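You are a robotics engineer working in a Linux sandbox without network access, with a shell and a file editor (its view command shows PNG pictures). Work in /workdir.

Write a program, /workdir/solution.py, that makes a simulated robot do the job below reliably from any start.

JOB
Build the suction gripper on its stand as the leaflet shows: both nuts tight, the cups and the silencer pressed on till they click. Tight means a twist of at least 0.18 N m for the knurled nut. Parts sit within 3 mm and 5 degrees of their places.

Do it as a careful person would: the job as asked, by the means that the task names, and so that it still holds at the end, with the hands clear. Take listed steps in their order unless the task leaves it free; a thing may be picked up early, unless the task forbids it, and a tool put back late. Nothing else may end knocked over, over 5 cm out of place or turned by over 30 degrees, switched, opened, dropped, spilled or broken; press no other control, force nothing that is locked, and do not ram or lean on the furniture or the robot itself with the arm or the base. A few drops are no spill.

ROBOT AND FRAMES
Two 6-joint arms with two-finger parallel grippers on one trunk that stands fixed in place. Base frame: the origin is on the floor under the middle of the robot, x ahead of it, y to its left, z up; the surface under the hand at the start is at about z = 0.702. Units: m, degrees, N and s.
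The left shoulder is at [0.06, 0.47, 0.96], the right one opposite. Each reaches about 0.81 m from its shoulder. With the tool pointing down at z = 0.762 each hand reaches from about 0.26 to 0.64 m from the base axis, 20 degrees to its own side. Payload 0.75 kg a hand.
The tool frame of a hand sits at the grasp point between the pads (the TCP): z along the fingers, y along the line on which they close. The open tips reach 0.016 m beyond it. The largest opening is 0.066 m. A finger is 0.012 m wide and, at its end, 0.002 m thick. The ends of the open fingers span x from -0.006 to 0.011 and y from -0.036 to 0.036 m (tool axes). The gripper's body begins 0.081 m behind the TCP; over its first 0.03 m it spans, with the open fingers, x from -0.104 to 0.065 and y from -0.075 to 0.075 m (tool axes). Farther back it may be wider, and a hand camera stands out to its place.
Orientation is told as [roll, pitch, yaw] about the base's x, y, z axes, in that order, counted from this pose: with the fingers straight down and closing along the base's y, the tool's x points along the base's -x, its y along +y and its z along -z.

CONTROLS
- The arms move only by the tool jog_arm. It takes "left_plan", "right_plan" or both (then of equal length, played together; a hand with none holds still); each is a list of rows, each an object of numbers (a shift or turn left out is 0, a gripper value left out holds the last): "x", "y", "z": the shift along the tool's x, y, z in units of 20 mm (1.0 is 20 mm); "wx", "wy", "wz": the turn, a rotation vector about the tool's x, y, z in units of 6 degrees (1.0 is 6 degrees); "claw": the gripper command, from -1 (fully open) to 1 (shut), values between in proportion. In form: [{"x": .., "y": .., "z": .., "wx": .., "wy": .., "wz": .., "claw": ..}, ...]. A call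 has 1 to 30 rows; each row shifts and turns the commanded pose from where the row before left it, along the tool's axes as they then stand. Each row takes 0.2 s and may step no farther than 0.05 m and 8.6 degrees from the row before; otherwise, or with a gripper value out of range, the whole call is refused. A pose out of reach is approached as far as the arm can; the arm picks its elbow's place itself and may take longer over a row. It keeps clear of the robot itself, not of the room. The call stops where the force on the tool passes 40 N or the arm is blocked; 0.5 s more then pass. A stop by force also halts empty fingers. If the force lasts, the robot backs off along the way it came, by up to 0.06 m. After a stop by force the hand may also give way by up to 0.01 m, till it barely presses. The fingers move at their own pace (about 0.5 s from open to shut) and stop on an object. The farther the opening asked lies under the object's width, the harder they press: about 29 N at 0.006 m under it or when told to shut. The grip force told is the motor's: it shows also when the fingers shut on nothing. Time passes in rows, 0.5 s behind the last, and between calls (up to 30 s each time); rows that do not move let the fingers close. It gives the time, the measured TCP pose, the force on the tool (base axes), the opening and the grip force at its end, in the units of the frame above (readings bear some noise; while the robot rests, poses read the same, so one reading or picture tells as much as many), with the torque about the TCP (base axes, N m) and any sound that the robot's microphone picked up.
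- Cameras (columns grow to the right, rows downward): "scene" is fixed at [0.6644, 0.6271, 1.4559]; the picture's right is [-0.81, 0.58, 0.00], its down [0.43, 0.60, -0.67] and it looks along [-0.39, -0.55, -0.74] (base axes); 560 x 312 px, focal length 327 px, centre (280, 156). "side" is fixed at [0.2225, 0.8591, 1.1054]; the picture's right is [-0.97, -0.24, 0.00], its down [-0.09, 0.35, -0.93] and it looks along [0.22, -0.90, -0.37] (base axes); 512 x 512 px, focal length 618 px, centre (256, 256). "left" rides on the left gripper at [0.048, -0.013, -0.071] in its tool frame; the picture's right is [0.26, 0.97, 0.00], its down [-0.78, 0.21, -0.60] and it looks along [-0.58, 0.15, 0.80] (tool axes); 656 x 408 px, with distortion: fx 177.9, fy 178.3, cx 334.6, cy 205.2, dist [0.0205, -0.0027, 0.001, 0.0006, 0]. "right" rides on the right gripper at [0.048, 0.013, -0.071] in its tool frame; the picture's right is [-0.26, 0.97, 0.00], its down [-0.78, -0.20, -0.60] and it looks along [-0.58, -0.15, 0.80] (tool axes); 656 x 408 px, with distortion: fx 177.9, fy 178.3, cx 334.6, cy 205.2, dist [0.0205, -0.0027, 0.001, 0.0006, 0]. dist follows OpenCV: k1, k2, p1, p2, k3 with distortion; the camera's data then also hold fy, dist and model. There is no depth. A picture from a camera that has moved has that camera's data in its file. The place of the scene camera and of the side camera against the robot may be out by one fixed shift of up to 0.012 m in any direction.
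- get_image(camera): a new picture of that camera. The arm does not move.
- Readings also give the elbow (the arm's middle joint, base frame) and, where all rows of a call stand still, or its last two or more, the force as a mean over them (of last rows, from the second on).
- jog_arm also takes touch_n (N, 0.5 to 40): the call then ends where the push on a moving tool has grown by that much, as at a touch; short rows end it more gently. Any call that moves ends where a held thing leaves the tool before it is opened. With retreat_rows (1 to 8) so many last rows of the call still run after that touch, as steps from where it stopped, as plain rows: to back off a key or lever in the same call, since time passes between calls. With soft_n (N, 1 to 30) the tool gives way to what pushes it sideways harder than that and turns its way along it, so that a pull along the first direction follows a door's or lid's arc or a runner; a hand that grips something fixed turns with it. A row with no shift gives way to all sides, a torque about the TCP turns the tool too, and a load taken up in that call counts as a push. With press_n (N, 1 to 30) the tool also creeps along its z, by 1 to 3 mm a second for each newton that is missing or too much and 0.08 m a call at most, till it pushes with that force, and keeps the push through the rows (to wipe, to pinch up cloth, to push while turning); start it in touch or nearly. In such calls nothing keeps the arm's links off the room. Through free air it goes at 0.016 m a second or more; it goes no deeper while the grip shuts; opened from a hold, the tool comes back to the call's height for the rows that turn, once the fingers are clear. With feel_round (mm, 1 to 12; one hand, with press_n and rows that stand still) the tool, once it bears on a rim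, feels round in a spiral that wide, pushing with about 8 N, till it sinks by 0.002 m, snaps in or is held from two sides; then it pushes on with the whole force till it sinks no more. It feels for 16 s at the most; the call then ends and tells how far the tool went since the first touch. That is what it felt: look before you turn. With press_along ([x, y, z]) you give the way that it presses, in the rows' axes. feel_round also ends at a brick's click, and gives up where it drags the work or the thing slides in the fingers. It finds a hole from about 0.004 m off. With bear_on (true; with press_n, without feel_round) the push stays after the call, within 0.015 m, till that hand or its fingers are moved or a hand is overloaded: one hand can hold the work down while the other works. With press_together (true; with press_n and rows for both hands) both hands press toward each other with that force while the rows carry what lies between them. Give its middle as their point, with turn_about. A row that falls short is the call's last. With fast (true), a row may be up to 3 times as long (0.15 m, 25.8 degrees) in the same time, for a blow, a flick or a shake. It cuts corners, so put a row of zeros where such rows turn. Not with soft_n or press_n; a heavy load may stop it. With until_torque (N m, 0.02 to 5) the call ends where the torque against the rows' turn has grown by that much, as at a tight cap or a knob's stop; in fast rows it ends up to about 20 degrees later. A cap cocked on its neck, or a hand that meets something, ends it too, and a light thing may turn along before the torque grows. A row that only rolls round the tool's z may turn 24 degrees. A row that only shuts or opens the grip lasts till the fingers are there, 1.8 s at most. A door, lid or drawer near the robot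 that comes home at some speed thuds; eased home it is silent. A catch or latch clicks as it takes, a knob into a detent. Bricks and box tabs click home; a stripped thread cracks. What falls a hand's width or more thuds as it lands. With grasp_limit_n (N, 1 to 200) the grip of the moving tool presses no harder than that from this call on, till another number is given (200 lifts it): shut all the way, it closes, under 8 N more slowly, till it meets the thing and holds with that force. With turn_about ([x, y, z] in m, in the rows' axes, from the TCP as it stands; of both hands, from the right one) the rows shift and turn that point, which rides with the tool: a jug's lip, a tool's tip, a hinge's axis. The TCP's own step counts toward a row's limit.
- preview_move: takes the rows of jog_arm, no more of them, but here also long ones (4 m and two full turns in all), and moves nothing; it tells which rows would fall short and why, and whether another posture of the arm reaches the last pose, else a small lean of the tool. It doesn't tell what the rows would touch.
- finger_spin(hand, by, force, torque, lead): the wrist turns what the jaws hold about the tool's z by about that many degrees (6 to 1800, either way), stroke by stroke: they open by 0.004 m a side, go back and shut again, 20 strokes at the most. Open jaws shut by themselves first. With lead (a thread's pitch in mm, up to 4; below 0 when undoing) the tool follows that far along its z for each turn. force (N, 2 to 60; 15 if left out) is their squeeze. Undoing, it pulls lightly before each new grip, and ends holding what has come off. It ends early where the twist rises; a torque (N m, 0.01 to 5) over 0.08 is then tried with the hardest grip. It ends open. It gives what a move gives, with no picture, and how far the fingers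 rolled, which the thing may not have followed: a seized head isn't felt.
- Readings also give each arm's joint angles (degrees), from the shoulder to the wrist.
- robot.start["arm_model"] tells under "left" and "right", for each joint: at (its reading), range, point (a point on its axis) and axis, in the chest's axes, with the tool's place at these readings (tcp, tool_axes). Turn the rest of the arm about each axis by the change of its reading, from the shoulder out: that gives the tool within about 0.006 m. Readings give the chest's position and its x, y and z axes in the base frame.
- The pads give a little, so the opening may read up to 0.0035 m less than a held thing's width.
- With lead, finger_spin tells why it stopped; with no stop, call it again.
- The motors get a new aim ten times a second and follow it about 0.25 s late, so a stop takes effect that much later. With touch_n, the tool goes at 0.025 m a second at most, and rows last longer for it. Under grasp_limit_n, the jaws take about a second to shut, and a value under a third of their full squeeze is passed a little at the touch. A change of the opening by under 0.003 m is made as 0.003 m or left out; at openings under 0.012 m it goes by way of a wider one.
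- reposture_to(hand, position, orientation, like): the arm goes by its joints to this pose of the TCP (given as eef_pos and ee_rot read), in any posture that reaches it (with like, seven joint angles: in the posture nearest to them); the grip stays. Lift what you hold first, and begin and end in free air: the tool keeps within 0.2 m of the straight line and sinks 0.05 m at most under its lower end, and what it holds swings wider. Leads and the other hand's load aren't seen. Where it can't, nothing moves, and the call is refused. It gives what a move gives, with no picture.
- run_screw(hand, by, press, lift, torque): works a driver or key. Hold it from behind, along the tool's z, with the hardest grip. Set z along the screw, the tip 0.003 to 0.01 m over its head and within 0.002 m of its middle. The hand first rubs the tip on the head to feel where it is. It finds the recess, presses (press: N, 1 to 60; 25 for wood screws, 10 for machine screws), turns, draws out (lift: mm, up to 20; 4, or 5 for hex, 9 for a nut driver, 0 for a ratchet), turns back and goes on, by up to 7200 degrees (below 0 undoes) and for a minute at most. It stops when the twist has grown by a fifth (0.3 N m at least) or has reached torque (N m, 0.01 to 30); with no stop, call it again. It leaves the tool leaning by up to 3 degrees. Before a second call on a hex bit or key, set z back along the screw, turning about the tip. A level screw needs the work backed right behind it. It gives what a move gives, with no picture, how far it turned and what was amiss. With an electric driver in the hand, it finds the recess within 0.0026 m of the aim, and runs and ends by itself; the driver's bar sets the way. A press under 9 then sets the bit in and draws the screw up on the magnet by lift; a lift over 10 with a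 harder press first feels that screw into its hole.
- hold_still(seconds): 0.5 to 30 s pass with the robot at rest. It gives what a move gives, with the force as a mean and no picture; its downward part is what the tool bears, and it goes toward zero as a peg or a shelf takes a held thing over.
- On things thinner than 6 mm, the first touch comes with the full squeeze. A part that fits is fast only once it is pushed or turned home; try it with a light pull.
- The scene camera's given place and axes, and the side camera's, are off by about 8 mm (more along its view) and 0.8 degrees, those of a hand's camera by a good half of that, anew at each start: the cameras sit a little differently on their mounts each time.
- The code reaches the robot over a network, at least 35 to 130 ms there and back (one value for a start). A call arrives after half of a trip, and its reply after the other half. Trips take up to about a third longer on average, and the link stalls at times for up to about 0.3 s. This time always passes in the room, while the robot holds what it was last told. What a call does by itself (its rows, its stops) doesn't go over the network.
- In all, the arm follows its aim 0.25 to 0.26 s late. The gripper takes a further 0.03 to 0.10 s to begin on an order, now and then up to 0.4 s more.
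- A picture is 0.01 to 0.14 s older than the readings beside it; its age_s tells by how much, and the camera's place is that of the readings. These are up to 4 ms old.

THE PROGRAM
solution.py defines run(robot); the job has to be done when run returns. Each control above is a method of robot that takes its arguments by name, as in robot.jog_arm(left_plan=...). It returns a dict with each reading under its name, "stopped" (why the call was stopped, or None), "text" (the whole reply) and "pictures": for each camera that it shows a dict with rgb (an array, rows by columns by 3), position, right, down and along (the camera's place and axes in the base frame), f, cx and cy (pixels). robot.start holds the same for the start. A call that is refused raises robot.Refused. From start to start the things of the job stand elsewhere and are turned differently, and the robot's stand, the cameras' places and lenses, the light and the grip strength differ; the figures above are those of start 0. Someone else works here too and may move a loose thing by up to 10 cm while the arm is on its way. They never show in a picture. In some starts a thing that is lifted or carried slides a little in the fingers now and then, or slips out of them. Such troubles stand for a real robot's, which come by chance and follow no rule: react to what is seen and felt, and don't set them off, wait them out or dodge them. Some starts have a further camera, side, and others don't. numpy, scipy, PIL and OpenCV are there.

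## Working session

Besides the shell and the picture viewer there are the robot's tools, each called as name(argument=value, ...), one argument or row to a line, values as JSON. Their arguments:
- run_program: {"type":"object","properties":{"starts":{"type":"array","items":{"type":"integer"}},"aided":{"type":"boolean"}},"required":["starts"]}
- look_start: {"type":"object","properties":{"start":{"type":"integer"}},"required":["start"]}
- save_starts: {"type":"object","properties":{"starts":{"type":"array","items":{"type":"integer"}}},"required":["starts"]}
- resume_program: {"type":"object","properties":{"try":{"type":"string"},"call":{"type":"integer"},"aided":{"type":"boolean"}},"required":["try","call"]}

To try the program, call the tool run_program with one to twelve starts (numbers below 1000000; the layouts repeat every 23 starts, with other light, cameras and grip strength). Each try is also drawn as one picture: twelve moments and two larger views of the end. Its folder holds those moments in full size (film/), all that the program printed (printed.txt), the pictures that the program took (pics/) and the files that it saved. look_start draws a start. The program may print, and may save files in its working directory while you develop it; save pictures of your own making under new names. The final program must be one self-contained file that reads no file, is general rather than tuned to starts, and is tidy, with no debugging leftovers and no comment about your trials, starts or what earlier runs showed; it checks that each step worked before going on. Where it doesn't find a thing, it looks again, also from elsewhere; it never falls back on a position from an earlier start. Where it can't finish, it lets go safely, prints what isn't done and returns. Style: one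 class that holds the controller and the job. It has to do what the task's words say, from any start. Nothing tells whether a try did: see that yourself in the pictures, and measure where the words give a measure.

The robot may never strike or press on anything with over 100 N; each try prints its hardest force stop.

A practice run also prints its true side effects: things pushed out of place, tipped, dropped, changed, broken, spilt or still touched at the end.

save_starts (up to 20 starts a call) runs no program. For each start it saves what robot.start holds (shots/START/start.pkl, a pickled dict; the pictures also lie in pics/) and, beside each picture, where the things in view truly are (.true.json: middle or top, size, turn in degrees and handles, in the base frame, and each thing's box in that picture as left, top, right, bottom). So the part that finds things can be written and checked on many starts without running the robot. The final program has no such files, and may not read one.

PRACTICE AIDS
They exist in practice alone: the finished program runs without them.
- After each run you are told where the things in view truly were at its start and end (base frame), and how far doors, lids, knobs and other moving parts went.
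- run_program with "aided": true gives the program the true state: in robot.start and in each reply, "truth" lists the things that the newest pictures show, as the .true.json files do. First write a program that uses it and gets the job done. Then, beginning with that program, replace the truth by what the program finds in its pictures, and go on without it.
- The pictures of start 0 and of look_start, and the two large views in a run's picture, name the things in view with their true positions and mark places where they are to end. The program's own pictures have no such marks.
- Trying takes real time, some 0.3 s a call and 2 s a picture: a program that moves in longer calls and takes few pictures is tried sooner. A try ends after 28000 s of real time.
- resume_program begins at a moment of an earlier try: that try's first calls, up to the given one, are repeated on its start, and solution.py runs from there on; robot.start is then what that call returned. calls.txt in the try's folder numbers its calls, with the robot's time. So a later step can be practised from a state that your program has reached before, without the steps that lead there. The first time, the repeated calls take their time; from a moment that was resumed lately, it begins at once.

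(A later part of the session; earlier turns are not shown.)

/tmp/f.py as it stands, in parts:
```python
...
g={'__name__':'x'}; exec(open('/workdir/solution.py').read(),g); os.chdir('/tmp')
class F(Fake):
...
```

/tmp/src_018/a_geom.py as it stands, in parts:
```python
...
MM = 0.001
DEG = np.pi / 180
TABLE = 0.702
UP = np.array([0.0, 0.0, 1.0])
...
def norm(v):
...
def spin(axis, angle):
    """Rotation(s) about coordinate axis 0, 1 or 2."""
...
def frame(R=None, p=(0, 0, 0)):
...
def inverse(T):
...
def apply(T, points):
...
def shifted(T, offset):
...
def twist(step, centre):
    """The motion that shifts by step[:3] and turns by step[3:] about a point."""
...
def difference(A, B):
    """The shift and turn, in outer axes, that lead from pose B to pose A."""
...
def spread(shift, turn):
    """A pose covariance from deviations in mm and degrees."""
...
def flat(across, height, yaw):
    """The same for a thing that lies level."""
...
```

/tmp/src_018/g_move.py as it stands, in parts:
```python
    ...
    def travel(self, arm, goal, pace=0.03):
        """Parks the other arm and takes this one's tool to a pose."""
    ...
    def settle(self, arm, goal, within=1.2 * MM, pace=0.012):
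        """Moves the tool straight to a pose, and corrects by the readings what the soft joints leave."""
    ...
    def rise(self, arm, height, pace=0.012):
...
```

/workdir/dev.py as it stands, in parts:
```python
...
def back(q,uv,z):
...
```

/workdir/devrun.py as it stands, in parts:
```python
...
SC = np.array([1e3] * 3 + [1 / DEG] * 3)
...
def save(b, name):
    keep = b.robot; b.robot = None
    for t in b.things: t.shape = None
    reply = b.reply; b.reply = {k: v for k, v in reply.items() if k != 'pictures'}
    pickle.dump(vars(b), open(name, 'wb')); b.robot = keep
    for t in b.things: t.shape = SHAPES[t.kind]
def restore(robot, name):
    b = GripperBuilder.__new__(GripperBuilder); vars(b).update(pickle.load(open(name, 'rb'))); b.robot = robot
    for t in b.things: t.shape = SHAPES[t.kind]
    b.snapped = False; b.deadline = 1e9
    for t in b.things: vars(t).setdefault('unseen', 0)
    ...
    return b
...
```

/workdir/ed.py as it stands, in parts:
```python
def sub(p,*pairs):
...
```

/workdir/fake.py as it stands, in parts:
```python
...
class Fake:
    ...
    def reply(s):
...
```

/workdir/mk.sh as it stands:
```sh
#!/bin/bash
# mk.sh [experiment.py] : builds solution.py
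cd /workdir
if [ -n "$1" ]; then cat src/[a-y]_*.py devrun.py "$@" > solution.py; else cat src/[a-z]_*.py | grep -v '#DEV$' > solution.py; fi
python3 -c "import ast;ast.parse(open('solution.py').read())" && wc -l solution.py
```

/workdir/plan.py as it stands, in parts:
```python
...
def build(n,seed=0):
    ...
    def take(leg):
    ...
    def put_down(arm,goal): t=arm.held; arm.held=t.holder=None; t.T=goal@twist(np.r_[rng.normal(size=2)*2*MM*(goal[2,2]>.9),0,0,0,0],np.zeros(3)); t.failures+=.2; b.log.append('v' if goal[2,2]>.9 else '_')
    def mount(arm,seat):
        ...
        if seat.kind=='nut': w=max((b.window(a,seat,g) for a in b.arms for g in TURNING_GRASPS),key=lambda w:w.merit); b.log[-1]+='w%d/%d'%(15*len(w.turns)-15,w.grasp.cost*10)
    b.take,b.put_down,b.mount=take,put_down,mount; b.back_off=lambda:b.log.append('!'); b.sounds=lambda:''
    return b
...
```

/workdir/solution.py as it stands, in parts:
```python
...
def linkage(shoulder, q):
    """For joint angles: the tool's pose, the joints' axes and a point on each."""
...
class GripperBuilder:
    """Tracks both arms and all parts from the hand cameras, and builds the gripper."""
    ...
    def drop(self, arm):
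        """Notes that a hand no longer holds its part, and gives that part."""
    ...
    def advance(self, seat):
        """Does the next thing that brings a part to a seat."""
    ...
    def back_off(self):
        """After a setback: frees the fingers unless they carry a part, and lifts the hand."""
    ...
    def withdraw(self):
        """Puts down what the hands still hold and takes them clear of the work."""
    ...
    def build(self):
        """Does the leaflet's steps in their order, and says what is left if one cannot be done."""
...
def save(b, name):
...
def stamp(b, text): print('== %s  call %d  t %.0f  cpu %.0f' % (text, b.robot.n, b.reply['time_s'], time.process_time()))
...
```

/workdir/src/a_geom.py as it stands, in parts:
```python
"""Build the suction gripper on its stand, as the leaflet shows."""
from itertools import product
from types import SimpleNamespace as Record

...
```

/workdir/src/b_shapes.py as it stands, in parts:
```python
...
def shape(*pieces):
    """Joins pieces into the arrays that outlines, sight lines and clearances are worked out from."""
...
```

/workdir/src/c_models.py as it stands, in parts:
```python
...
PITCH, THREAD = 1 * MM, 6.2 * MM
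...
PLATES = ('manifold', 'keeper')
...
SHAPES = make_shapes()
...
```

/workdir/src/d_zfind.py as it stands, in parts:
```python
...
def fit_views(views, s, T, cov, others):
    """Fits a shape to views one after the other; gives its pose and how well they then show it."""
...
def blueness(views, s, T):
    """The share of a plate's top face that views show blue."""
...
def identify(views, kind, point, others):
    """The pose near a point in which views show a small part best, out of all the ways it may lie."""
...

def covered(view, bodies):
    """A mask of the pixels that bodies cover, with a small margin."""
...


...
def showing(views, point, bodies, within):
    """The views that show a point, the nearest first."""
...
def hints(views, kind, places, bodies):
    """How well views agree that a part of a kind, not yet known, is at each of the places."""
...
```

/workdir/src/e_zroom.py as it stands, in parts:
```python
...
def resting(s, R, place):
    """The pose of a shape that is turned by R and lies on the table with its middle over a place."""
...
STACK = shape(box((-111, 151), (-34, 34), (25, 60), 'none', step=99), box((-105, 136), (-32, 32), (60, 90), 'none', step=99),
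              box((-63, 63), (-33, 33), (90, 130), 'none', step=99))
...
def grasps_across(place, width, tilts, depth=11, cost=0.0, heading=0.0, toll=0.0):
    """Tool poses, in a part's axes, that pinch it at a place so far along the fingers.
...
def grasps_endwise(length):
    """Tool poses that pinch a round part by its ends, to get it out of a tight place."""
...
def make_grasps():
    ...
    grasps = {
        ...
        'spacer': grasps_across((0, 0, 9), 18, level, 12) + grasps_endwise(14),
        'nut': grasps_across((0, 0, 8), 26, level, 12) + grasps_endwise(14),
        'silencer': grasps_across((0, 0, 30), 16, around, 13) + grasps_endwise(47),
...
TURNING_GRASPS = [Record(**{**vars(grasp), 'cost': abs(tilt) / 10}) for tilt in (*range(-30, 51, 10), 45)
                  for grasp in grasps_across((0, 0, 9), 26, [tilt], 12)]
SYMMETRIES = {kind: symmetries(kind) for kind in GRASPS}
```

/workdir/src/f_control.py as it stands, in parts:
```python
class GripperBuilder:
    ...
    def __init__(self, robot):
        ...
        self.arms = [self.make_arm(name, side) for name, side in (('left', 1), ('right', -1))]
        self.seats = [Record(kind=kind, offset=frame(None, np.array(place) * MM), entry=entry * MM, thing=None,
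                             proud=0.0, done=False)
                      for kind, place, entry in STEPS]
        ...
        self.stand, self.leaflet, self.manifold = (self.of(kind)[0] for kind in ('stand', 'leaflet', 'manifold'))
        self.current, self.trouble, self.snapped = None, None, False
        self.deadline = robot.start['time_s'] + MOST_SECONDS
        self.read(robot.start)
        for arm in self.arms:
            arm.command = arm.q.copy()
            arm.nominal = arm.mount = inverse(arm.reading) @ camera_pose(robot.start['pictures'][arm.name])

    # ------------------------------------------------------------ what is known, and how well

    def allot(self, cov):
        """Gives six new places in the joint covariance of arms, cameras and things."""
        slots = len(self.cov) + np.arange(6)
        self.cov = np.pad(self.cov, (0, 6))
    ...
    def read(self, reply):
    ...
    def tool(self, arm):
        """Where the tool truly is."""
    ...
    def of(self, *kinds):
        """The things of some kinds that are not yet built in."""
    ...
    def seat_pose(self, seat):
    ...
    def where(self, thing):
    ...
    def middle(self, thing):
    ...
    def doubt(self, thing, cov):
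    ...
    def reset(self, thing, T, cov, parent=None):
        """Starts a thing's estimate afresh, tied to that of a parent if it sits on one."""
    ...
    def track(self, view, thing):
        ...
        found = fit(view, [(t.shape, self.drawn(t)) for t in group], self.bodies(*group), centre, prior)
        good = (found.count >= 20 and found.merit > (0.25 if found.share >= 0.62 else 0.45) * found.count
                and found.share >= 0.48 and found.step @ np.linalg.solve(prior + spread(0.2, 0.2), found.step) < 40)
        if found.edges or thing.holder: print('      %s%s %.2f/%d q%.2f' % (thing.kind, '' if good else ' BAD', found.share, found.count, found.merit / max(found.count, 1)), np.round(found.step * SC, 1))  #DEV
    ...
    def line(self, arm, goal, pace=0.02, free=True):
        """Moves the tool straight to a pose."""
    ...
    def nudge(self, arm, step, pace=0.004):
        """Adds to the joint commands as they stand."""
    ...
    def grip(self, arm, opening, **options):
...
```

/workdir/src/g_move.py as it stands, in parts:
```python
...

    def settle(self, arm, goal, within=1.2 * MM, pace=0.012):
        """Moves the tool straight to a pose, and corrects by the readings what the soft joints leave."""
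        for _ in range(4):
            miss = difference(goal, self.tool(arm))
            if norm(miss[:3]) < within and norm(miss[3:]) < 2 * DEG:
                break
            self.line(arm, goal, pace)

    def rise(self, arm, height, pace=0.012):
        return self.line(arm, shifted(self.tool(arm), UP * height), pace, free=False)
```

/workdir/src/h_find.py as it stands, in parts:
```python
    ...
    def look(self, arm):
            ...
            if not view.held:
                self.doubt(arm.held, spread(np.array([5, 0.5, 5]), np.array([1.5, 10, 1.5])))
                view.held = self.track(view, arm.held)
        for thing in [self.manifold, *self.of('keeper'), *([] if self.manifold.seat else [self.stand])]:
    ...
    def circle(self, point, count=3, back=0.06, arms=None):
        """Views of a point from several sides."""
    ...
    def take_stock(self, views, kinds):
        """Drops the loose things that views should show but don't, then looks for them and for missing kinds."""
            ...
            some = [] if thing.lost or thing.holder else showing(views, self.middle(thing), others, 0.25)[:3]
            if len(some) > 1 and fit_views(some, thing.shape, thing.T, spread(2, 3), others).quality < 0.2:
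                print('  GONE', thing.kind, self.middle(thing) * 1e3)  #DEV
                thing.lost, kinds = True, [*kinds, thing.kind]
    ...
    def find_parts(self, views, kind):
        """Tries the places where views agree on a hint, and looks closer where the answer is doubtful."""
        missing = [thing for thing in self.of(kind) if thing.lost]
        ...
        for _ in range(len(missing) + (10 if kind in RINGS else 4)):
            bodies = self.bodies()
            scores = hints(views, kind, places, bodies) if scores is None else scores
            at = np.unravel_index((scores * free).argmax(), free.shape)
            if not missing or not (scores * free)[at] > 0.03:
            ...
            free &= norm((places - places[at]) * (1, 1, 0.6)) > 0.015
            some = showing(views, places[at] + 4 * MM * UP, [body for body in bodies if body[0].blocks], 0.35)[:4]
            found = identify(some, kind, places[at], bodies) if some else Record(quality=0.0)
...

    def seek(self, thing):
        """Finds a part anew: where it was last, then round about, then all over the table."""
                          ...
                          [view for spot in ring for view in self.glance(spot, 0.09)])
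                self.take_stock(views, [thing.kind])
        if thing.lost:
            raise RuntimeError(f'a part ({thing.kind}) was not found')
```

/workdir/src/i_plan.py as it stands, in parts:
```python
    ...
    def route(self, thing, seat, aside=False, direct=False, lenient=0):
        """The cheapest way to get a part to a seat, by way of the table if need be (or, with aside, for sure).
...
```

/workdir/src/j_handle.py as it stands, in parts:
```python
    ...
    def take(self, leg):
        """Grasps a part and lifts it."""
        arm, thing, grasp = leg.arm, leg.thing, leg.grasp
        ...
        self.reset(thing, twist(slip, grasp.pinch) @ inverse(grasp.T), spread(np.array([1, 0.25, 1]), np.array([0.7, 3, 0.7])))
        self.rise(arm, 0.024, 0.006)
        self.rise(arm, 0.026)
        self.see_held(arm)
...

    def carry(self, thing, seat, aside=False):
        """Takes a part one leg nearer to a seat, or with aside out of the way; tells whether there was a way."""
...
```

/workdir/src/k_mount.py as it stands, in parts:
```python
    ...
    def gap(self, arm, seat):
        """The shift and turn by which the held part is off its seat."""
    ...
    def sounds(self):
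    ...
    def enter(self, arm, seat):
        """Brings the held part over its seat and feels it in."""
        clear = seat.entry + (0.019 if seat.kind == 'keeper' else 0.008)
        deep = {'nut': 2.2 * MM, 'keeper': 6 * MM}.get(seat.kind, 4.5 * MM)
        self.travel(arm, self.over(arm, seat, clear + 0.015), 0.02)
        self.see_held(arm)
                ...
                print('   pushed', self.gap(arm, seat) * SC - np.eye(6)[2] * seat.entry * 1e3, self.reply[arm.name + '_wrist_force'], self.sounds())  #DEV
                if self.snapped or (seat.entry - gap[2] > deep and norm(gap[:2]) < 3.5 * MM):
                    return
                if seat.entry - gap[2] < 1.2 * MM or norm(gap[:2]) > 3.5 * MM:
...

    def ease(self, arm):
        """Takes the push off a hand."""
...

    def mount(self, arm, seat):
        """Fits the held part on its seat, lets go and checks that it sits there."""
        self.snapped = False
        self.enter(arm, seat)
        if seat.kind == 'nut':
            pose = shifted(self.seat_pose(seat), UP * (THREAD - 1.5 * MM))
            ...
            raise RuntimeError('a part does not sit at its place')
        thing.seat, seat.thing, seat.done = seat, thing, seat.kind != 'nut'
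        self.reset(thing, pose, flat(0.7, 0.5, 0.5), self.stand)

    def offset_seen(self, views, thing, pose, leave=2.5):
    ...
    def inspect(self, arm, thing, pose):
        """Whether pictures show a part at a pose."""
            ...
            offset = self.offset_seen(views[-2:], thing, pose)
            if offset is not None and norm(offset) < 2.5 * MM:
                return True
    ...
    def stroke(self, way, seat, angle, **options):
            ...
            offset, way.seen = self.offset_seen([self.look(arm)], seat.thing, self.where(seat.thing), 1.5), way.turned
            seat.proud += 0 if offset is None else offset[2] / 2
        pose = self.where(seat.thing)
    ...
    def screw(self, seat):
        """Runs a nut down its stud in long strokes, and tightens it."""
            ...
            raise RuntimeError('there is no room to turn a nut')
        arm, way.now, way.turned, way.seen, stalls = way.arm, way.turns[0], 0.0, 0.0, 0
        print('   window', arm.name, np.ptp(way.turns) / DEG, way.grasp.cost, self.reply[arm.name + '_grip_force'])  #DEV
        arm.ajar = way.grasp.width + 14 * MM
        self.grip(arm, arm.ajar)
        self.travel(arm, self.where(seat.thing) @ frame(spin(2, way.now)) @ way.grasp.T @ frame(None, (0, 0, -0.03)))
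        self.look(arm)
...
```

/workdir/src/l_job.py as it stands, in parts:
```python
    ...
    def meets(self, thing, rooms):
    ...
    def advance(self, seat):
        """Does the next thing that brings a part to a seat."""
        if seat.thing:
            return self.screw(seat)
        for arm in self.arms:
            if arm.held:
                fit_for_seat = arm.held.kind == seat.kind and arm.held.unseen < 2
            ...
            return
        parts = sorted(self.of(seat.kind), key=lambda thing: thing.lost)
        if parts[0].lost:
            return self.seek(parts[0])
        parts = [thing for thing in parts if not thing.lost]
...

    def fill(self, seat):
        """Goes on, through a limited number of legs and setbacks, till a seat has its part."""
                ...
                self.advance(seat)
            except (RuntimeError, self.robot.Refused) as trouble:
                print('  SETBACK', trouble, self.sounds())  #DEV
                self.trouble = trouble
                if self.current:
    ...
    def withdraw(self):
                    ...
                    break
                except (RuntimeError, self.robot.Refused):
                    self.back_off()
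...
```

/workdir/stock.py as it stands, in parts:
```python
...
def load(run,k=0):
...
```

```bash
cd /workdir; python3 - <<'E'
from ed import sub
sub('src/g_move.py',(("    def settle(","    def rise("),'''    def settle(self, arm, goal, within=1.2 * MM, pace=0.012):
        """Moves the tool straight to a pose and corrects what the soft joints leave; gives in where it is held back."""
        sag, before = arm.sag, np.inf
        for attempt in range(5):
            miss = difference(goal, self.tool(arm))
            if norm(miss[:3]) < within and norm(miss[3:]) < 2 * DEG:
                return
            if attempt == 4 or norm(miss[:3]) > max(0.8 * before, 3 * MM):
                break
            before = norm(miss[:3])
            self.line(arm, goal, pace)
        print('    HELD BACK', miss * SC, self.reply[arm.name + '_wrist_force'])  #DEV
        arm.sag = sag
        self.ease(arm)

    def ease(self, arm):
        """Takes the push off a hand."""
        self.nudge(arm, arm.q + arm.sag - arm.command, 0.008)

'''))
sub('src/k_mount.py',(("    def ease(","    def mount("),''),
("""        deep = {'nut': 2.2 * MM, 'keeper': 6 * MM}.get(seat.kind, 4.5 * MM)
""",""),
("""                if self.snapped or (seat.entry - gap[2] > deep and norm(gap[:2]) < 3.5 * MM):
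""","""                if seat.kind == 'nut' and gap[2] < 1.5 * MM:
                    break
                if self.snapped or (gap[2] < seat.inside and norm(gap[:2]) < 3.5 * MM):
"""),
('''        """Fits the held part on its seat, lets go and checks that it sits there."""
        self.snapped = False
        self.enter(arm, seat)
''','''        """Takes the held part home once it has entered, lets go and checks that it sits there."""
'''),
("""        thing.seat, seat.thing, seat.done = seat, thing, seat.kind != 'nut'
        self.reset(thing, pose, flat(0.7, 0.5, 0.5), self.stand)
""","""        self.build_in(thing, seat)

    def build_in(self, thing, seat):
        thing.seat, seat.thing, seat.done = seat, thing, seat.kind != 'nut'
        self.reset(thing, self.stand.T @ seat.offset if thing is self.manifold else self.where(thing), flat(0.7, 0.5, 0.5), self.stand)
"""),
("if offset is not None and norm(offset) < 2.5 * MM:","if offset is not None and norm(offset * (1, 1, 0.5 if thing.kind == 'nut' else 1)) < 2.5 * MM:"),
("seat.proud += 0 if offset is None else offset[2] / 2","seat.proud = max(seat.proud + (0 if offset is None else offset[2] / 2), 0)"),
("""        arm, way.now, way.turned, way.seen, stalls = way.arm, way.turns[0], 0.0, 0.0, 0
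""","""        arm, nut, way.now, way.turned, way.seen, stalls = way.arm, seat.thing, way.turns[0], 0.0, 0.0, 0
        if nut.failures >= 1 and not self.inspect(arm, nut, self.where(nut)):
            nut.T, nut.seat, nut.sure, seat.thing = self.where(nut), None, False, None
            raise RuntimeError('a nut is not on its stud')
"""),
("self.travel(arm, self.where(seat.thing) @ frame(spin(2, way.now))","self.travel(arm, self.where(nut) @ frame(spin(2, way.now))"))
sub('src/f_control.py',("""entry=entry * MM, thing=None,
                             proud=0.0, done=False)""","""thing=None, proud=0.0, done=False,
                             entry=entry * MM, inside=(entry - {'nut': 2.2, 'keeper': 6}.get(kind, 4.5)) * MM)"""),
("""        good = (found.count >= 20 and found.merit > (0.25 if found.share >= 0.62 else 0.45) * found.count
                and found.share >= 0.48 and found.step""","""        least = 0.45 if found.share < 0.62 else 0.25 if found.share < 0.8 or thing.holder else 0.12
        good = (found.count >= 20 and found.merit > least * found.count and found.share >= 0.48
                and found.step"""))
sub('src/e_zroom.py',("""'nut': grasps_across((0, 0, 8), 26, level, 12) + grasps_endwise(14),""",
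"""'nut': [grasp for tilt in level for grasp in grasps_across((0, 0, 8), 26, [tilt], 12, max(tilt - 20, 0) / 3)]
        + grasps_endwise(14),"""),("grasps_across((0, 0, 9), 26, [tilt], 12)]","grasps_across((0, 0, 10), 26, [tilt], 12)]"))
sub('src/d_zfind.py',("def covered(view, bodies):",'''def fallen_plate(views, kind, last, others):
    """The pose in which views show a plate best that has fallen from a pose, and may lie aslant on other things."""
    s, place = SHAPES[kind], apply(last, SHAPES[kind].centre)
    yaw = np.arctan2(last[1, 0], last[0, 0])
    finds = [Record(T=shifted(resting(s, spin(2, yaw) @ spin(1, slope * DEG) @ spin(0, roll * DEG), place), UP * height * MM))
             for slope, roll in ((0, 0), (12, 0), (-12, 0), (0, 25), (0, -25)) for height in (0, 15, 30, 48, 66)]
    for keep, some, shift, turn in ((9, views[:1], 14, 9), (4, views[:3], 8, 7), (1, views, 3, 3)):
        finds = [fit_views(some, s, found.T, spread(shift, turn), others) for found in finds]
        finds = sorted(finds, key=lambda found: -found.merit)[:keep]
    return finds[0]


def covered(view, bodies):'''))
sub('src/h_find.py',("""                self.doubt(arm.held, spread(np.array([5, 0.5, 5]), np.array([1.5, 10, 1.5])))
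""","""                swivel = 10 if np.isinf(arm.held.grasp.cost) else 1.5
                self.doubt(arm.held, spread(np.array([5, 0.5, 5]), np.array([swivel, 10, swivel])))
"""),
("""            if len(some) > 1 and fit_views(some, thing.shape, thing.T, spread(2, 3), others).quality < 0.2:
""","""            found = len(some) > 1 and fit_views(some, thing.shape, thing.T, spread(2, 3), others)
            if found and found.quality < 0.2 and found.share < 0.7:
"""),
("Tries the places where views agree on a hint, and looks closer where the answer is doubtful.","Tries the places where views agree on a hint for a kind of small part."),
("""            bodies = self.bodies()
            scores = hints(views, kind, places, bodies) if scores is None else scores
""","""            scores = hints(views, kind, places, self.bodies()) if scores is None else scores
"""),
(("            some = showing(views, places[at] + 4 * MM * UP, [body","    def seek("),'''            if self.recognise(views, missing[0], places[at]):
                missing, scores = missing[1:], None

    def recognise(self, views, thing, point):
        """Tries whether views show a small part near a point, and looks closer where the answer is doubtful."""
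        kind, bodies = thing.kind, self.bodies()
        some = showing(views, point + 4 * MM * UP, [body for body in bodies if body[0].blocks], 0.35)[:4]
        if not some:
            return False
        found, close = identify(some, kind, point, bodies), len(showing(some, point + 4 * MM * UP, [], 0.16)) > 1
        print('    %s hint' % kind, point * 1e3, len(some), close, 'q %.2f m %.0f s %.2f' % (found.quality, found.merit, found.share), apply(found.T, SHAPES[kind].centre) * 1e3, 'tilt %.0f' % (np.arccos(found.T[2, 2]) / DEG))  #DEV
        if not close and 0.2 < found.quality and (found.quality < 0.6 or len(some) < 3):
            point, close = apply(found.T, thing.shape.centre), True
            found = identify(self.circle(point) + some[:1], kind, point, self.bodies())
            print('      closer q %.2f m %.0f s %.2f' % (found.quality, found.merit, found.share), apply(found.T, SHAPES[kind].centre) * 1e3, 'tilt %.0f' % (np.arccos(found.T[2, 2]) / DEG))  #DEV
        if found.quality > {'spacer': 0.6, 'nut': 0.2 if found.share > 0.76 else 0.45}.get(kind, 0.45):
            thing.sure = close or found.T[2, 2] > 0.99
            self.reset(thing, found.T, spread(2, 4))
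            print('  found', kind, self.middle(thing) * 1e3, 'axis', found.T[:3, 2], 'q %.2f' % found.quality)  #DEV
        return not thing.lost

    def recognise_plate(self, views, thing):
        some = sorted(views, key=lambda view: norm(view.T[:3, 3] - self.middle(thing)))[:5]
        found = fallen_plate(some, thing.kind, thing.T, self.bodies())
        print('    fallen q %.2f m %.0f s %.2f' % (found.quality, found.merit, found.share), apply(found.T, thing.shape.centre) * 1e3, found.T[:3, 2])  #DEV
        if found.quality > 0.55 and (blueness(some, thing.shape, found.T) > 0.5) == (thing is self.manifold):
            thing.sure = True
            self.reset(thing, found.T, spread(2, 1.5))

'''),
("""                self.take_stock(views, [thing.kind])
""","""                self.take_stock(views, [thing.kind])
            if thing.lost and views and thing.kind in PLATES:
                self.recognise_plate(views, thing)
            elif thing.lost and stage == 0:
                self.recognise(views, thing, self.middle(thing))
"""))
sub('src/j_handle.py',('"""Grasps a part and lifts it."""','"""Grasps a part."""'),
("""        self.rise(arm, 0.024, 0.006)
""","""
    def lift(self, arm):
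        self.rise(arm, 0.024, 0.006)
"""),
(("    def carry(",None),'''    def entered(self, thing, seat):
        """How high a loose part stands over a seat if it is found on its way in there, or else None."""
        turned = inverse(self.seat_pose(seat)) @ thing.T
        off = apply(turned, thing.shape.centre) - thing.shape.centre
        square = max(np.trace(turned[:3, :3] @ turn[:3, :3]) for turn in SYMMETRIES[thing.kind]) > 2.95
        return off[2] if square and norm(off[:2]) < 4 * MM and off[2] < seat.inside + 4 * MM * (thing.kind == 'nut') else None

    def carry(self, thing, seat, aside=False):
        """Takes a part one leg nearer to a seat, or with aside out of the way; tells whether there was a way."""
        self.snapped = False
        if not thing.sure and thing.holder is None:
            self.seek(thing)
        height = None if aside or thing.holder else self.entered(thing, seat)
        if height is not None and thing.kind == 'nut':
            seat.proud = float(np.clip(height, 0, THREAD))
            self.build_in(thing, seat)
            return True
        if height is not None:
            thing.T = shifted(self.seat_pose(seat), UP * height)
        leg = self.route(thing, seat, aside)
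        if np.isinf(leg.cost):
            return False
        if thing.holder is None:
            self.take(leg)
            if height is not None:
                thing.T = thing.T @ inverse(leg.start)
                self.mount(leg.arm, seat)
                return True
            self.lift(leg.arm)
            leg = self.route(thing, seat, aside)
            if np.isinf(leg.cost):
                raise RuntimeError('there is no place for the part as it is held')
        thing.T = thing.T @ inverse(leg.turn)
        if leg.goal is None:
            self.enter(leg.arm, seat)
            self.mount(leg.arm, seat)
        else:
            self.put_down(leg.arm, leg.goal)
        return True
'''))
sub('src/l_job.py',("""        if seat.thing:
            return self.screw(seat)
""","""        if seat.thing:
            self.current = seat.thing
            return self.screw(seat)
"""),
("""        parts = sorted(self.of(seat.kind), key=lambda thing: thing.lost)
""","""        parts = sorted(self.of(seat.kind), key=lambda thing: thing.lost)
        parts = [thing for thing in parts if self.meets(thing, [(STACK, self.stand.T)])] or parts
"""),
(("        for arm in self.arms:\n            if not arm.parked:","    def fill("),'''        for arm in self.arms:
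            with suppress(*self.setbacks):
                if not arm.parked and arm.held is None:
                    self.grip(arm, max(arm.width, arm.ajar))
                    self.line(arm, self.tool(arm) @ frame(None, (0, 0, -0.02)), 0.012, free=False)
                if not arm.parked:
                    self.rise(arm, float(np.clip(TABLE + 0.14 - self.tool(arm)[2, 3], 0.01, 0.05)))

'''),
("""            except (RuntimeError, self.robot.Refused) as trouble:
                print('  SETBACK', trouble, self.sounds())  #DEV
""","""            except self.setbacks as trouble:
                print('  SETBACK', trouble, self.sounds(), '' if type(trouble) is RuntimeError else traceback.format_exc())  #DEV
"""),("except (RuntimeError, self.robot.Refused):","except self.setbacks:"),("except (RuntimeError, self.robot.Refused) as trouble:","except self.setbacks as trouble:"))
sub('src/f_control.py',("        self.current, self.trouble, self.snapped = None, None, False\n","        self.current, self.trouble, self.snapped = None, None, False\n        self.setbacks = RuntimeError, ValueError, IndexError, cv2.error, robot.Refused\n"))
sub('src/a_geom.py',("from itertools import product\n","from contextlib import suppress\nfrom itertools import product\n"))
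s=open('devrun.py').read()
s=s.replace("keep = b.robot; b.robot = None","keep = b.robot, b.setbacks; b.robot = b.setbacks = None").replace("b.robot = keep\n","b.robot, b.setbacks = keep\n").replace("b.snapped = False; b.deadline = 1e9","b.snapped = False; b.deadline = 1e9; b.setbacks = RuntimeError, ValueError, IndexError, cv2.error, robot.Refused")
open('devrun.py','w').write(s)
s=open('plan.py').read()
s=s.replace("b.take,b.put_down,b.mount=take,put_down,mount;","b.take,b.put_down,b.mount=take,put_down,mount; b.lift=b.enter=lambda *a:0;")
open('plan.py','w').write(s)
E
tail -8 vdev.py | cut -c1-200; for r in 5 7; do ls runs/021_start$r/stock* | tr '\n' ' '; grep -n 'SETBACK\|seek' runs/021_start$r/log.txt | cut -c1-90 | head -8; done
```

```text
    return np.clip(sample(v.rgb,uv)*v.gain*190*in_picture(v,uv)[...,None],0,255).astype(np.uint8)
def mosaic(V,z,x0,x1,y0,y1,res):
    X,Y=np.meshgrid(np.arange(x1,x0,-res),np.arange(y1,y0,-res),indexing='ij'); P=np.stack([X,Y,0*X+z],-1); best=np.full(X.shape,9.); out=np.zeros(X.shape+(3,),np.float32)
    for v in V:
        uv=project(v,P); S=P[::4,::4]; hid=hidden(v,S.reshape(-1,3),[(s,v.T@T) for s,T in v.blinds]).reshape(S.shape[:2])
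        hid=cv2.resize(cv2.dilate(hid.astype(np.uint8),np.ones((3,3))),X.shape[::-1])>0
        d=norm(P-v.T[:3,3])**2/(v.T[2,3]-z)+9*(hid|~in_picture(v,uv)); m=d<best; out[m]=(sample(v.rgb,uv)*v.gain)[m]; best[m]=d[m]
    return np.clip(out*200,0,255).astype(np.uint8)
runs/021_start5/stock_135.pkl runs/021_start5/stock_206.pkl runs/021_start5/stock_432.pkl runs/021_start5/stock_440.pkl runs/021_start5/stock_495.pkl runs/021_start5/stock_614.pkl runs/021_start5/stock_642.pkl runs/021_start5/stock_812.pkl runs/021_start5/stock_84.pkl 220:  seek orange stage 0 [ 587.93 -103.55  721.83]
296:  SETBACK a part slipped out of the fingers ['stopped in row 6 (right hand): the held 
297:  seek manifold stage 0 [481.79  12.55 762.  ]
376:  SETBACK a part did not go in []
535:  SETBACK a part is not where it was []
536:  seek stem stage 0 [433.57  57.79 732.  ]
548:  seek stem stage 1 [433.57  57.79 732.  ]
563:  seek stem stage 2 [433.57  57.79 732.  ]
runs/021_start7/stock_88.pkl 239:  SETBACK the arm was stopped on its way ['stopped in row 3 (right hand): the force on
255:  SETBACK the part in the hand is not seen as it should be []
```

```bash
cd /workdir; grep -n 'seek\|found manifold\|found keeper' runs/021_start5/log.txt | cut -c1-90 | tail -12 | tr '\n' ';'; cat > /tmp/p.py <<'E'
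import sys; sys.path.insert(0,'/workdir')
from stock import *
import io,contextlib,re
rng=np.random.default_rng(0)
for a in sys.argv[1:]:
    run,k,kind=a.split(':'); b,V=load(run,int(k)); t=b.of(kind)[0] if b.of(kind) else b.manifold
    if k=='0':
        with contextlib.redirect_stdout(io.StringIO()): b.take_stock(V,list(SHAPES))
        true=t.T; out=[]
        for _ in range(4):
            t.lost=True; t.T=twist(np.r_[rng.normal(size=2)*.014,.06,0,0,rng.normal()*10*DEG],apply(true,t.shape.centre))@true; t0=time.process_time(); o=io.StringIO()
            with contextlib.redirect_stdout(o): b.recognise_plate(V,t)
            out.append('%s %s e%.0f'%(o.getvalue().split()[2],'lost' if t.lost else 'ok',norm(apply(t.T,t.shape.centre)-apply(true,t.shape.centre))*1e3))
        print(a,out,'cpu %.1f'%(time.process_time()-t0))
    else:
        print(a,t.lost,b.middle(t)*1e3,len(V)); t.lost=True; b.recognise_plate(V,t)
E
(python3 /tmp/p.py 021_start{0,1,2}:0:manifold 021_start5:2:manifold > /tmp/p1.txt & python3 /tmp/p.py 021_start{4,6,7}:0:keeper 021_start5:{7,8}:keeper > /tmp/p2.txt; wait); echo; cat /tmp/p1.txt /tmp/p2.txt
```

```text
77:  found manifold [539.46 432.77 729.65] 0.7612558616604931;90:  found keeper [ 488.29 -303.64  720.13] 179.19736490054026;220:  seek orange stage 0 [ 587.93 -103.55  721.83];297:  seek manifold stage 0 [481.79  12.55 762.  ];308:  found manifold [447.34  28.43 729.06] -90.4360735723352;536:  seek stem stage 0 [433.57  57.79 732.  ];548:  seek stem stage 1 [433.57  57.79 732.  ];563:  seek stem stage 2 [433.57  57.79 732.  ];763:  seek stem stage 0 [433.6   57.94 732.  ];794:  seek stem stage 0 [428.12  59.6  710.72];1005:  seek keeper stage 0 [567.58 -25.   762.  ];1018:  found keeper [651.97 -33.79 706.4 ] -87.3731372359291;
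021_start0:0:manifold ['1.02 ok e0', '1.02 ok e0', '1.02 ok e0', '1.02 ok e0'] cpu 1.8
021_start1:0:manifold ['0.60 ok e50', '1.07 ok e0', '1.07 ok e0', '1.03 ok e0'] cpu 1.5
021_start2:0:manifold ['0.99 ok e0', '0.93 ok e0', '0.93 ok e0', '0.98 ok e0'] cpu 1.3
021_start5:2:manifold True [481.79  12.55 782.28] 3
    fallen q 1.00 m 718 s 0.97 [447.04  28.33 728.88] [-0.  0.  1.]
021_start4:0:keeper ['1.01 ok e0', '1.01 ok e0', '0.99 ok e1', '1.01 ok e0'] cpu 1.4
021_start6:0:keeper ['0.46 lost e68', '0.95 ok e1', '0.97 ok e1', '0.95 ok e1'] cpu 1.4
021_start7:0:keeper ['0.98 ok e1', '1.00 ok e1', '1.00 ok e1', '0.98 ok e1'] cpu 0.4
021_start5:7:keeper False [ 488.38 -303.72  720.14] 3
    fallen q 0.26 m 21 s 0.64 [ 496.03 -295.22  731.18] [-0.08  0.08  0.99]
021_start5:8:keeper True [567.58 -25.   918.39] 3
    fallen q 0.37 m 49 s 0.59 [577.   -67.84 730.77] [-0.01  0.06  1.  ]
```

```bash
cd /workdir; python3 - <<'E'
from ed import sub
sub('src/d_zfind.py',("""        finds = sorted(finds, key=lambda found: -found.merit)[:keep]
    return finds[0]


def covered""","""        finds = sorted(finds, key=lambda found: -found.merit)[:keep]
        finds += [Record(T=finds[0].T @ frame(None, (along, 0, 0))) for along in (-0.05, 0.05)]
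    return finds[0]


def covered"""))
sub('src/h_find.py',("if found.quality > 0.55 and (blueness","if found.quality > 0.68 and (blueness"),("            if thing.lost and views and thing.kind in PLATES:\n                self.recognise_plate(views, thing)\n            elif thing.lost and stage == 0:\n                self.recognise(views, thing, self.middle(thing))\n",
"                if views and thing.kind in PLATES:\n                    self.recognise_plate(views, thing)\n                elif thing.lost and stage == 0:\n                    self.recognise(views, thing, self.middle(thing))\n"))
E
(python3 /tmp/p.py 021_start1:0:manifold 021_start6:0:keeper > /tmp/p1.txt & python3 plan.py 3 10 > /tmp/p2.txt; wait); cat /tmp/p1.txt /tmp/p2.txt | cut -c1-420
cat > /tmp/p4.py <<'E'
import sys; sys.path.insert(0,'/workdir')
from stock import *
b,V=load('021_start2',3); t=[t for t in b.of('nut') if t.lost][0]; print(b.middle(t)*1e3); b.recognise(V,t,b.middle(t))
E
python3 /tmp/p4.py; W=150 ./lg.sh 021_start5 'seat 0' | grep -v 'hint\|closer\|manifold [01B]\|stand\|keeper [01B]\|^ #' | grep -n -A7 -B3 'did not go in' | head -24
```

```text
021_start1:0:manifold ['1.07 ok e0', '1.07 ok e0', '1.07 ok e0', '1.06 ok e0'] cpu 1.6
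021_start6:0:keeper ['0.94 ok e1', '0.95 ok e1', '0.97 ok e1', '0.95 ok e1'] cpu 1.5
3 (0.505, 0.02) ok cpu 7 oraR10 _ manL4o8(35) steL2(16) steL2(32) steL3(40) steL2(21) steL2(19) steL2(28) spaL2(8) spaL8 v spaR4(30) keeR5o12(40) nutR10 v nutL3(8)w195/0 nutR3(10)w150/20 greR8 _ greR4(45) redR2(30) oraR4(50) greR12 _ greL3(41) redR2(28) oraR4(44) silL9 _ silR4(52)
10 (0.455, np.float64(-0.08)) ok cpu 11 redR5 v oraR8 _ oraR10 _ manL7o0 v manR2o0(15) steL2(30) steL3(40) steL6 v steR2(21) steL2(20) steL3(31) steL6(52) spaL3(17) spaL7 v spaR3(8) keeR3o12(10) nutR4(21)w135/20 nutR3(9)w195/0 greR4(49) redR1(21) oraR4(44) greR8 _ greR3(44) redR3(10) oraR4(44) silL9 _ silR5(46)
[504.01  61.89 798.19]
    nut hint [504.01  61.89 798.19] 3 True q 0.47 m 130 s 0.81 [504.05  56.61 790.36] tilt 38
  found nut [504.05  56.61 790.36] axis [ 0.06 -0.62  0.79] q 0.47
51- landed [2.89 -2.49 2.86 -0.55 -1.13 -0.29] slow [0.01 1.] [0.8, 0.3, -5.7]
52- RUB manifold 5 [-0.5 5.68 6.54 1.86 -0.22 -0.09] [-0.1, -1.0, -5.2]
53- pushed [3.48 7.27 9.94 2.22 -0.63 -0.2] [-8.8, -5.0, -3.9] []
54: SETBACK a part did not go in []
55- route manifold held 5.0 right skew 0 toll 3.5 beta 30 h 16 seat
56- hover [-0.23 -0.69 21.48 0.19 0.44 -0.19] w 56.0
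57- landed [1.19 -1.11 0.33 0.15 -0.86 -0.2] slow [0.01 1.] [14.0, 8.3, -11.7]
58- pushed [4.59 3.98 12.99 1.52 -1.99 0.1] [-1.1, -0.9, -7.4] []
59- hover [1.09 -0.36 24.72 -0.1 -0.2 0.07] w 56.0
60- landed [0.35 -1.2 0.42 -0.25 -0.43 -0.29] slow [0.02 1.] [1.6, 1.4, -3.7]
61- pushed [-0.51 -0.29 -10.4 0.46 0.34 -0.27] [-9.0, -5.9, -3.5] []
```

```bash
cd /workdir; for r in runs/021*; do echo $r $(grep -h 'calls' $r/printed.txt | tail -1) $(grep '== end' $r/log.txt | tail -1 | cut -c8-) $(stat -c %y $r/log.txt | cut -c12-19); done
cat > e15.py <<'E'
LIMIT=5400
_fill=GripperBuilder.fill
def fill(b,seat):
    k=[s is seat for s in b.seats].index(True); stamp(b,'seat %d %s'%(k,seat.kind)); save(b,'ck%d_%d.pkl'%(k,b.robot.n)); _fill(b,seat)
GripperBuilder.fill=fill
def experiment(robot):
    b=GripperBuilder(robot); b.build(); stamp(b,'end'); save(b,'ckend_%d.pkl'%b.robot.n)
    print('left',[k for k,s in enumerate(b.seats) if not s.done],'t %.0f'%b.reply['time_s'],file=sys.__stdout__)
E
./mk.sh e15.py; python3 -m pyflakes solution.py 2>&1 | head; cat /tmp/f.py | head -40
```

```text
runs/021_start0 calls 1235 real 3443 cpu 119 call 1234 t 1853 cpu 119 21:13:11
runs/021_start1 calls 483 real 1409 cpu 159 20:38:19
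runs/021_start11 calls 1438 real 4190 cpu 122 call 1437 t 2257 cpu 122 21:25:01
runs/021_start13 calls 1320 real 3999 cpu 116 call 1319 t 2133 cpu 116 21:21:54
runs/021_start2 calls 2032 real 5708 cpu 271 call 1978 t 3069 cpu 267 21:50:53
runs/021_start22 calls 1878 real 5159 cpu 146 call 1877 t 2794 cpu 146 21:41:13
runs/021_start4 calls 1200 real 3516 cpu 104 call 1199 t 1876 cpu 104 21:13:51
runs/021_start5 calls 861 real 2027 cpu 153 call 789 t 1193 cpu 150 20:48:35
runs/021_start6 calls 1634 real 4512 cpu 120 call 1633 t 2291 cpu 120 21:30:53
runs/021_start7 calls 168 real 760 cpu 85 20:27:29
runs/021_start8 calls 1695 real 4817 cpu 269 call 1694 t 2752 cpu 269 21:35:04
runs/021_start9 calls 1234 real 3868 cpu 114 call 1233 t 2061 cpu 114 21:20:13
2102 solution.py
python3.13: No module named pyflakes
import sys; sys.path.insert(0,'/workdir')
from fake import *
g={'__name__':'x'}; exec(open('/workdir/solution.py').read(),g); os.chdir('/tmp')
class F(Fake):
    n=0; truth=[]
    def jog_arm(s,**kw):
        k=3 if kw.get('fast') else 1
        for h in s.T:
            for r in kw.get(h+'_plan',[]):
                d=np.array([r.get(k,0) for k in('x','y','z')])*.02; w=np.array([r.get(k,0) for k in('wx','wy','wz')])*6*DEG
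                assert norm(d)<=.05*k and norm(w)<=8.6*DEG*k,(d,w); s.T[h]=s.T[h]@frame(rotation(w),d); s.w[h]=max((1-r['claw'])*.033,.0245)
        s.n+=1; r=s.reply()
        if 'until_torque' in kw and s.n>8: r['stopped']='stopped in row 3: the torque grew'
        return r
    def get_image(s,camera): return dict(Fake.get_image(s,camera),text='taken')
    def finger_spin(s,**k): return s.reply()
    reposture_to=finger_spin
f=F(3); b=g['restore'](f,'/workdir/runs/020_start3/ckend_1154.pkl')
for a in b.arms: f.T[a.name]=linkage(a.shoulder,a.command).T
b.read(f.reply()); s=b.seats[10]; s.done=False; s.proud=.001; b.seats[11],b.seats[10]=b.seats[10],b.seats[11]
b.screw(s); print(s.done)
s=b.seats[14]; t=b.of('red')[0]; leg=b.route(t,s); a=leg.arm; a.held,t.holder,t.grasp,t.unseen,t.origin=t,a,leg.grasp,0,t.T; t.T=inverse(leg.grasp.T); t.T=t.T@inverse(b.route(t,s).turn)
b.travel(a,b.over(a,s,.005))
for fn in (lambda:b.press(a,s),lambda:b.see_held(a),b.withdraw):
    try: fn()
    except RuntimeError as e: print('ERR',e)
```

```bash
cd /workdir; cat > lint.py <<'E'
import ast,builtins,symtable,sys,re
src=open('solution.py').read(); tree=ast.parse(src); top=symtable.symtable(src,'s','exec')
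G={s.get_name() for s in top.get_symbols() if s.is_assigned() or s.is_imported() or s.is_namespace()}|set(dir(builtins))
def walk(t):
    for s in t.get_symbols():
        if s.is_global() and s.is_referenced() and s.get_name() not in G: print('UNDEF',t.get_name(),s.get_name())
        if t.get_type()=='function' and s.is_local() and not s.is_referenced() and not s.is_parameter() and s.get_name()!='_' and not any(s.get_name() in c.get_identifiers() for c in t.get_children()): print('unused local',t.get_name(),s.get_name())
    for c in t.get_children(): walk(c)
walk(top)
stored={n.attr for n in ast.walk(tree) if isinstance(n,ast.Attribute) and isinstance(n.ctx,ast.Store)}|{n.name for n in ast.walk(tree) if isinstance(n,ast.FunctionDef)}
for n in ast.walk(tree):
    if isinstance(n,ast.Attribute) and isinstance(n.value,ast.Name) and n.value.id=='self' and n.attr not in stored: print('NOATTR',n.attr,n.lineno)
for name in sorted((G-set(dir(builtins)))|{n.name for n in ast.walk(tree) if isinstance(n,ast.FunctionDef)}):
    if len(re.findall(r'\b%s\b'%name,src))<2 and name not in('run','__init__'): print('unused',name)
print('long lines',sum(len(l)>120 for l in src.split('\n')))
E
./mk.sh; python3 lint.py; ./mk.sh e15.py; python3 lint.py | grep -v unused; cat > /tmp/f2.py <<'E'
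exec(open('/tmp/f.py').read().split("f=F(3)")[0])
f=F(3); b=g['restore'](f,'/workdir/runs/021_start4/ckend_1199.pkl')
for s in b.seats: s.inside=s.entry-.0045
for a in b.arms: f.T[a.name]=linkage(a.shoulder,a.command).T
b.read(f.reply())
import io,contextlib
for k in (18,14,11):
    s=b.seats[k]; t=s.thing; t.T=shifted(b.where(t),UP*.003); t.seat=s.thing=None; s.done=False; t.sure=True
    b.confirm=lambda *a:True; o=io.StringIO()
    try:
        with contextlib.redirect_stdout(o): b.advance(s)
    except RuntimeError as e: print('ERR',e)
    print(k,[l.split()[0] for l in o.getvalue().split('\n') if l.strip() and '#' not in l and 'BAD' not in l][:14],s.thing is t,s.proud)
    for a in b.arms:
        if a.held: b.drop(a)
    b.build_in(t,s)
t.failures=1; s.done=False
try:
    with contextlib.redirect_stdout(o): b.advance(s)
except RuntimeError as e: print('ERR',e,s.thing)
b.back_off(); b.withdraw()
E
python3 /tmp/f2.py 2>&1 | tail -12 | cut -c1-200
```

```text
1985 solution.py
unused local block sides
unused local crossings c
unused local edge_steps across
unused local edge_steps along
unused local fit motion
unused local fallen_plate s
unused local fallen_plate place
unused local fallen_plate yaw
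unused local fallen_plate some
unused local fallen_plate shift
unused local fallen_plate turn
unused local clearance reach
unused local grasps_across pinch
unused local grasps_endwise pinch
unused local calibrate tool
unused local jog speed
unused local swing places
unused local best_plate plates
unused local sweep x
unused local sweep y
unused local stopovers turns
unused local route later
unused local in_the_way rooms
unused local hindrances rim
unused align
unused on_level
unused sounds
long lines 33
2102 solution.py
long lines 60
ERR a grasp missed
18 ['route', 'HELD', 'HELD', 'HELD', 'shut'] False 0.0
ERR a grasp missed
14 ['route', 'SHORT', 'HELD', 'HELD', 'shut'] False 0.0
11 [] True 0.00299997066861524
ERR a nut is not on its stud None
```

```bash
cd /workdir
cp -r src /tmp/src022
```

```text
(no output)
```

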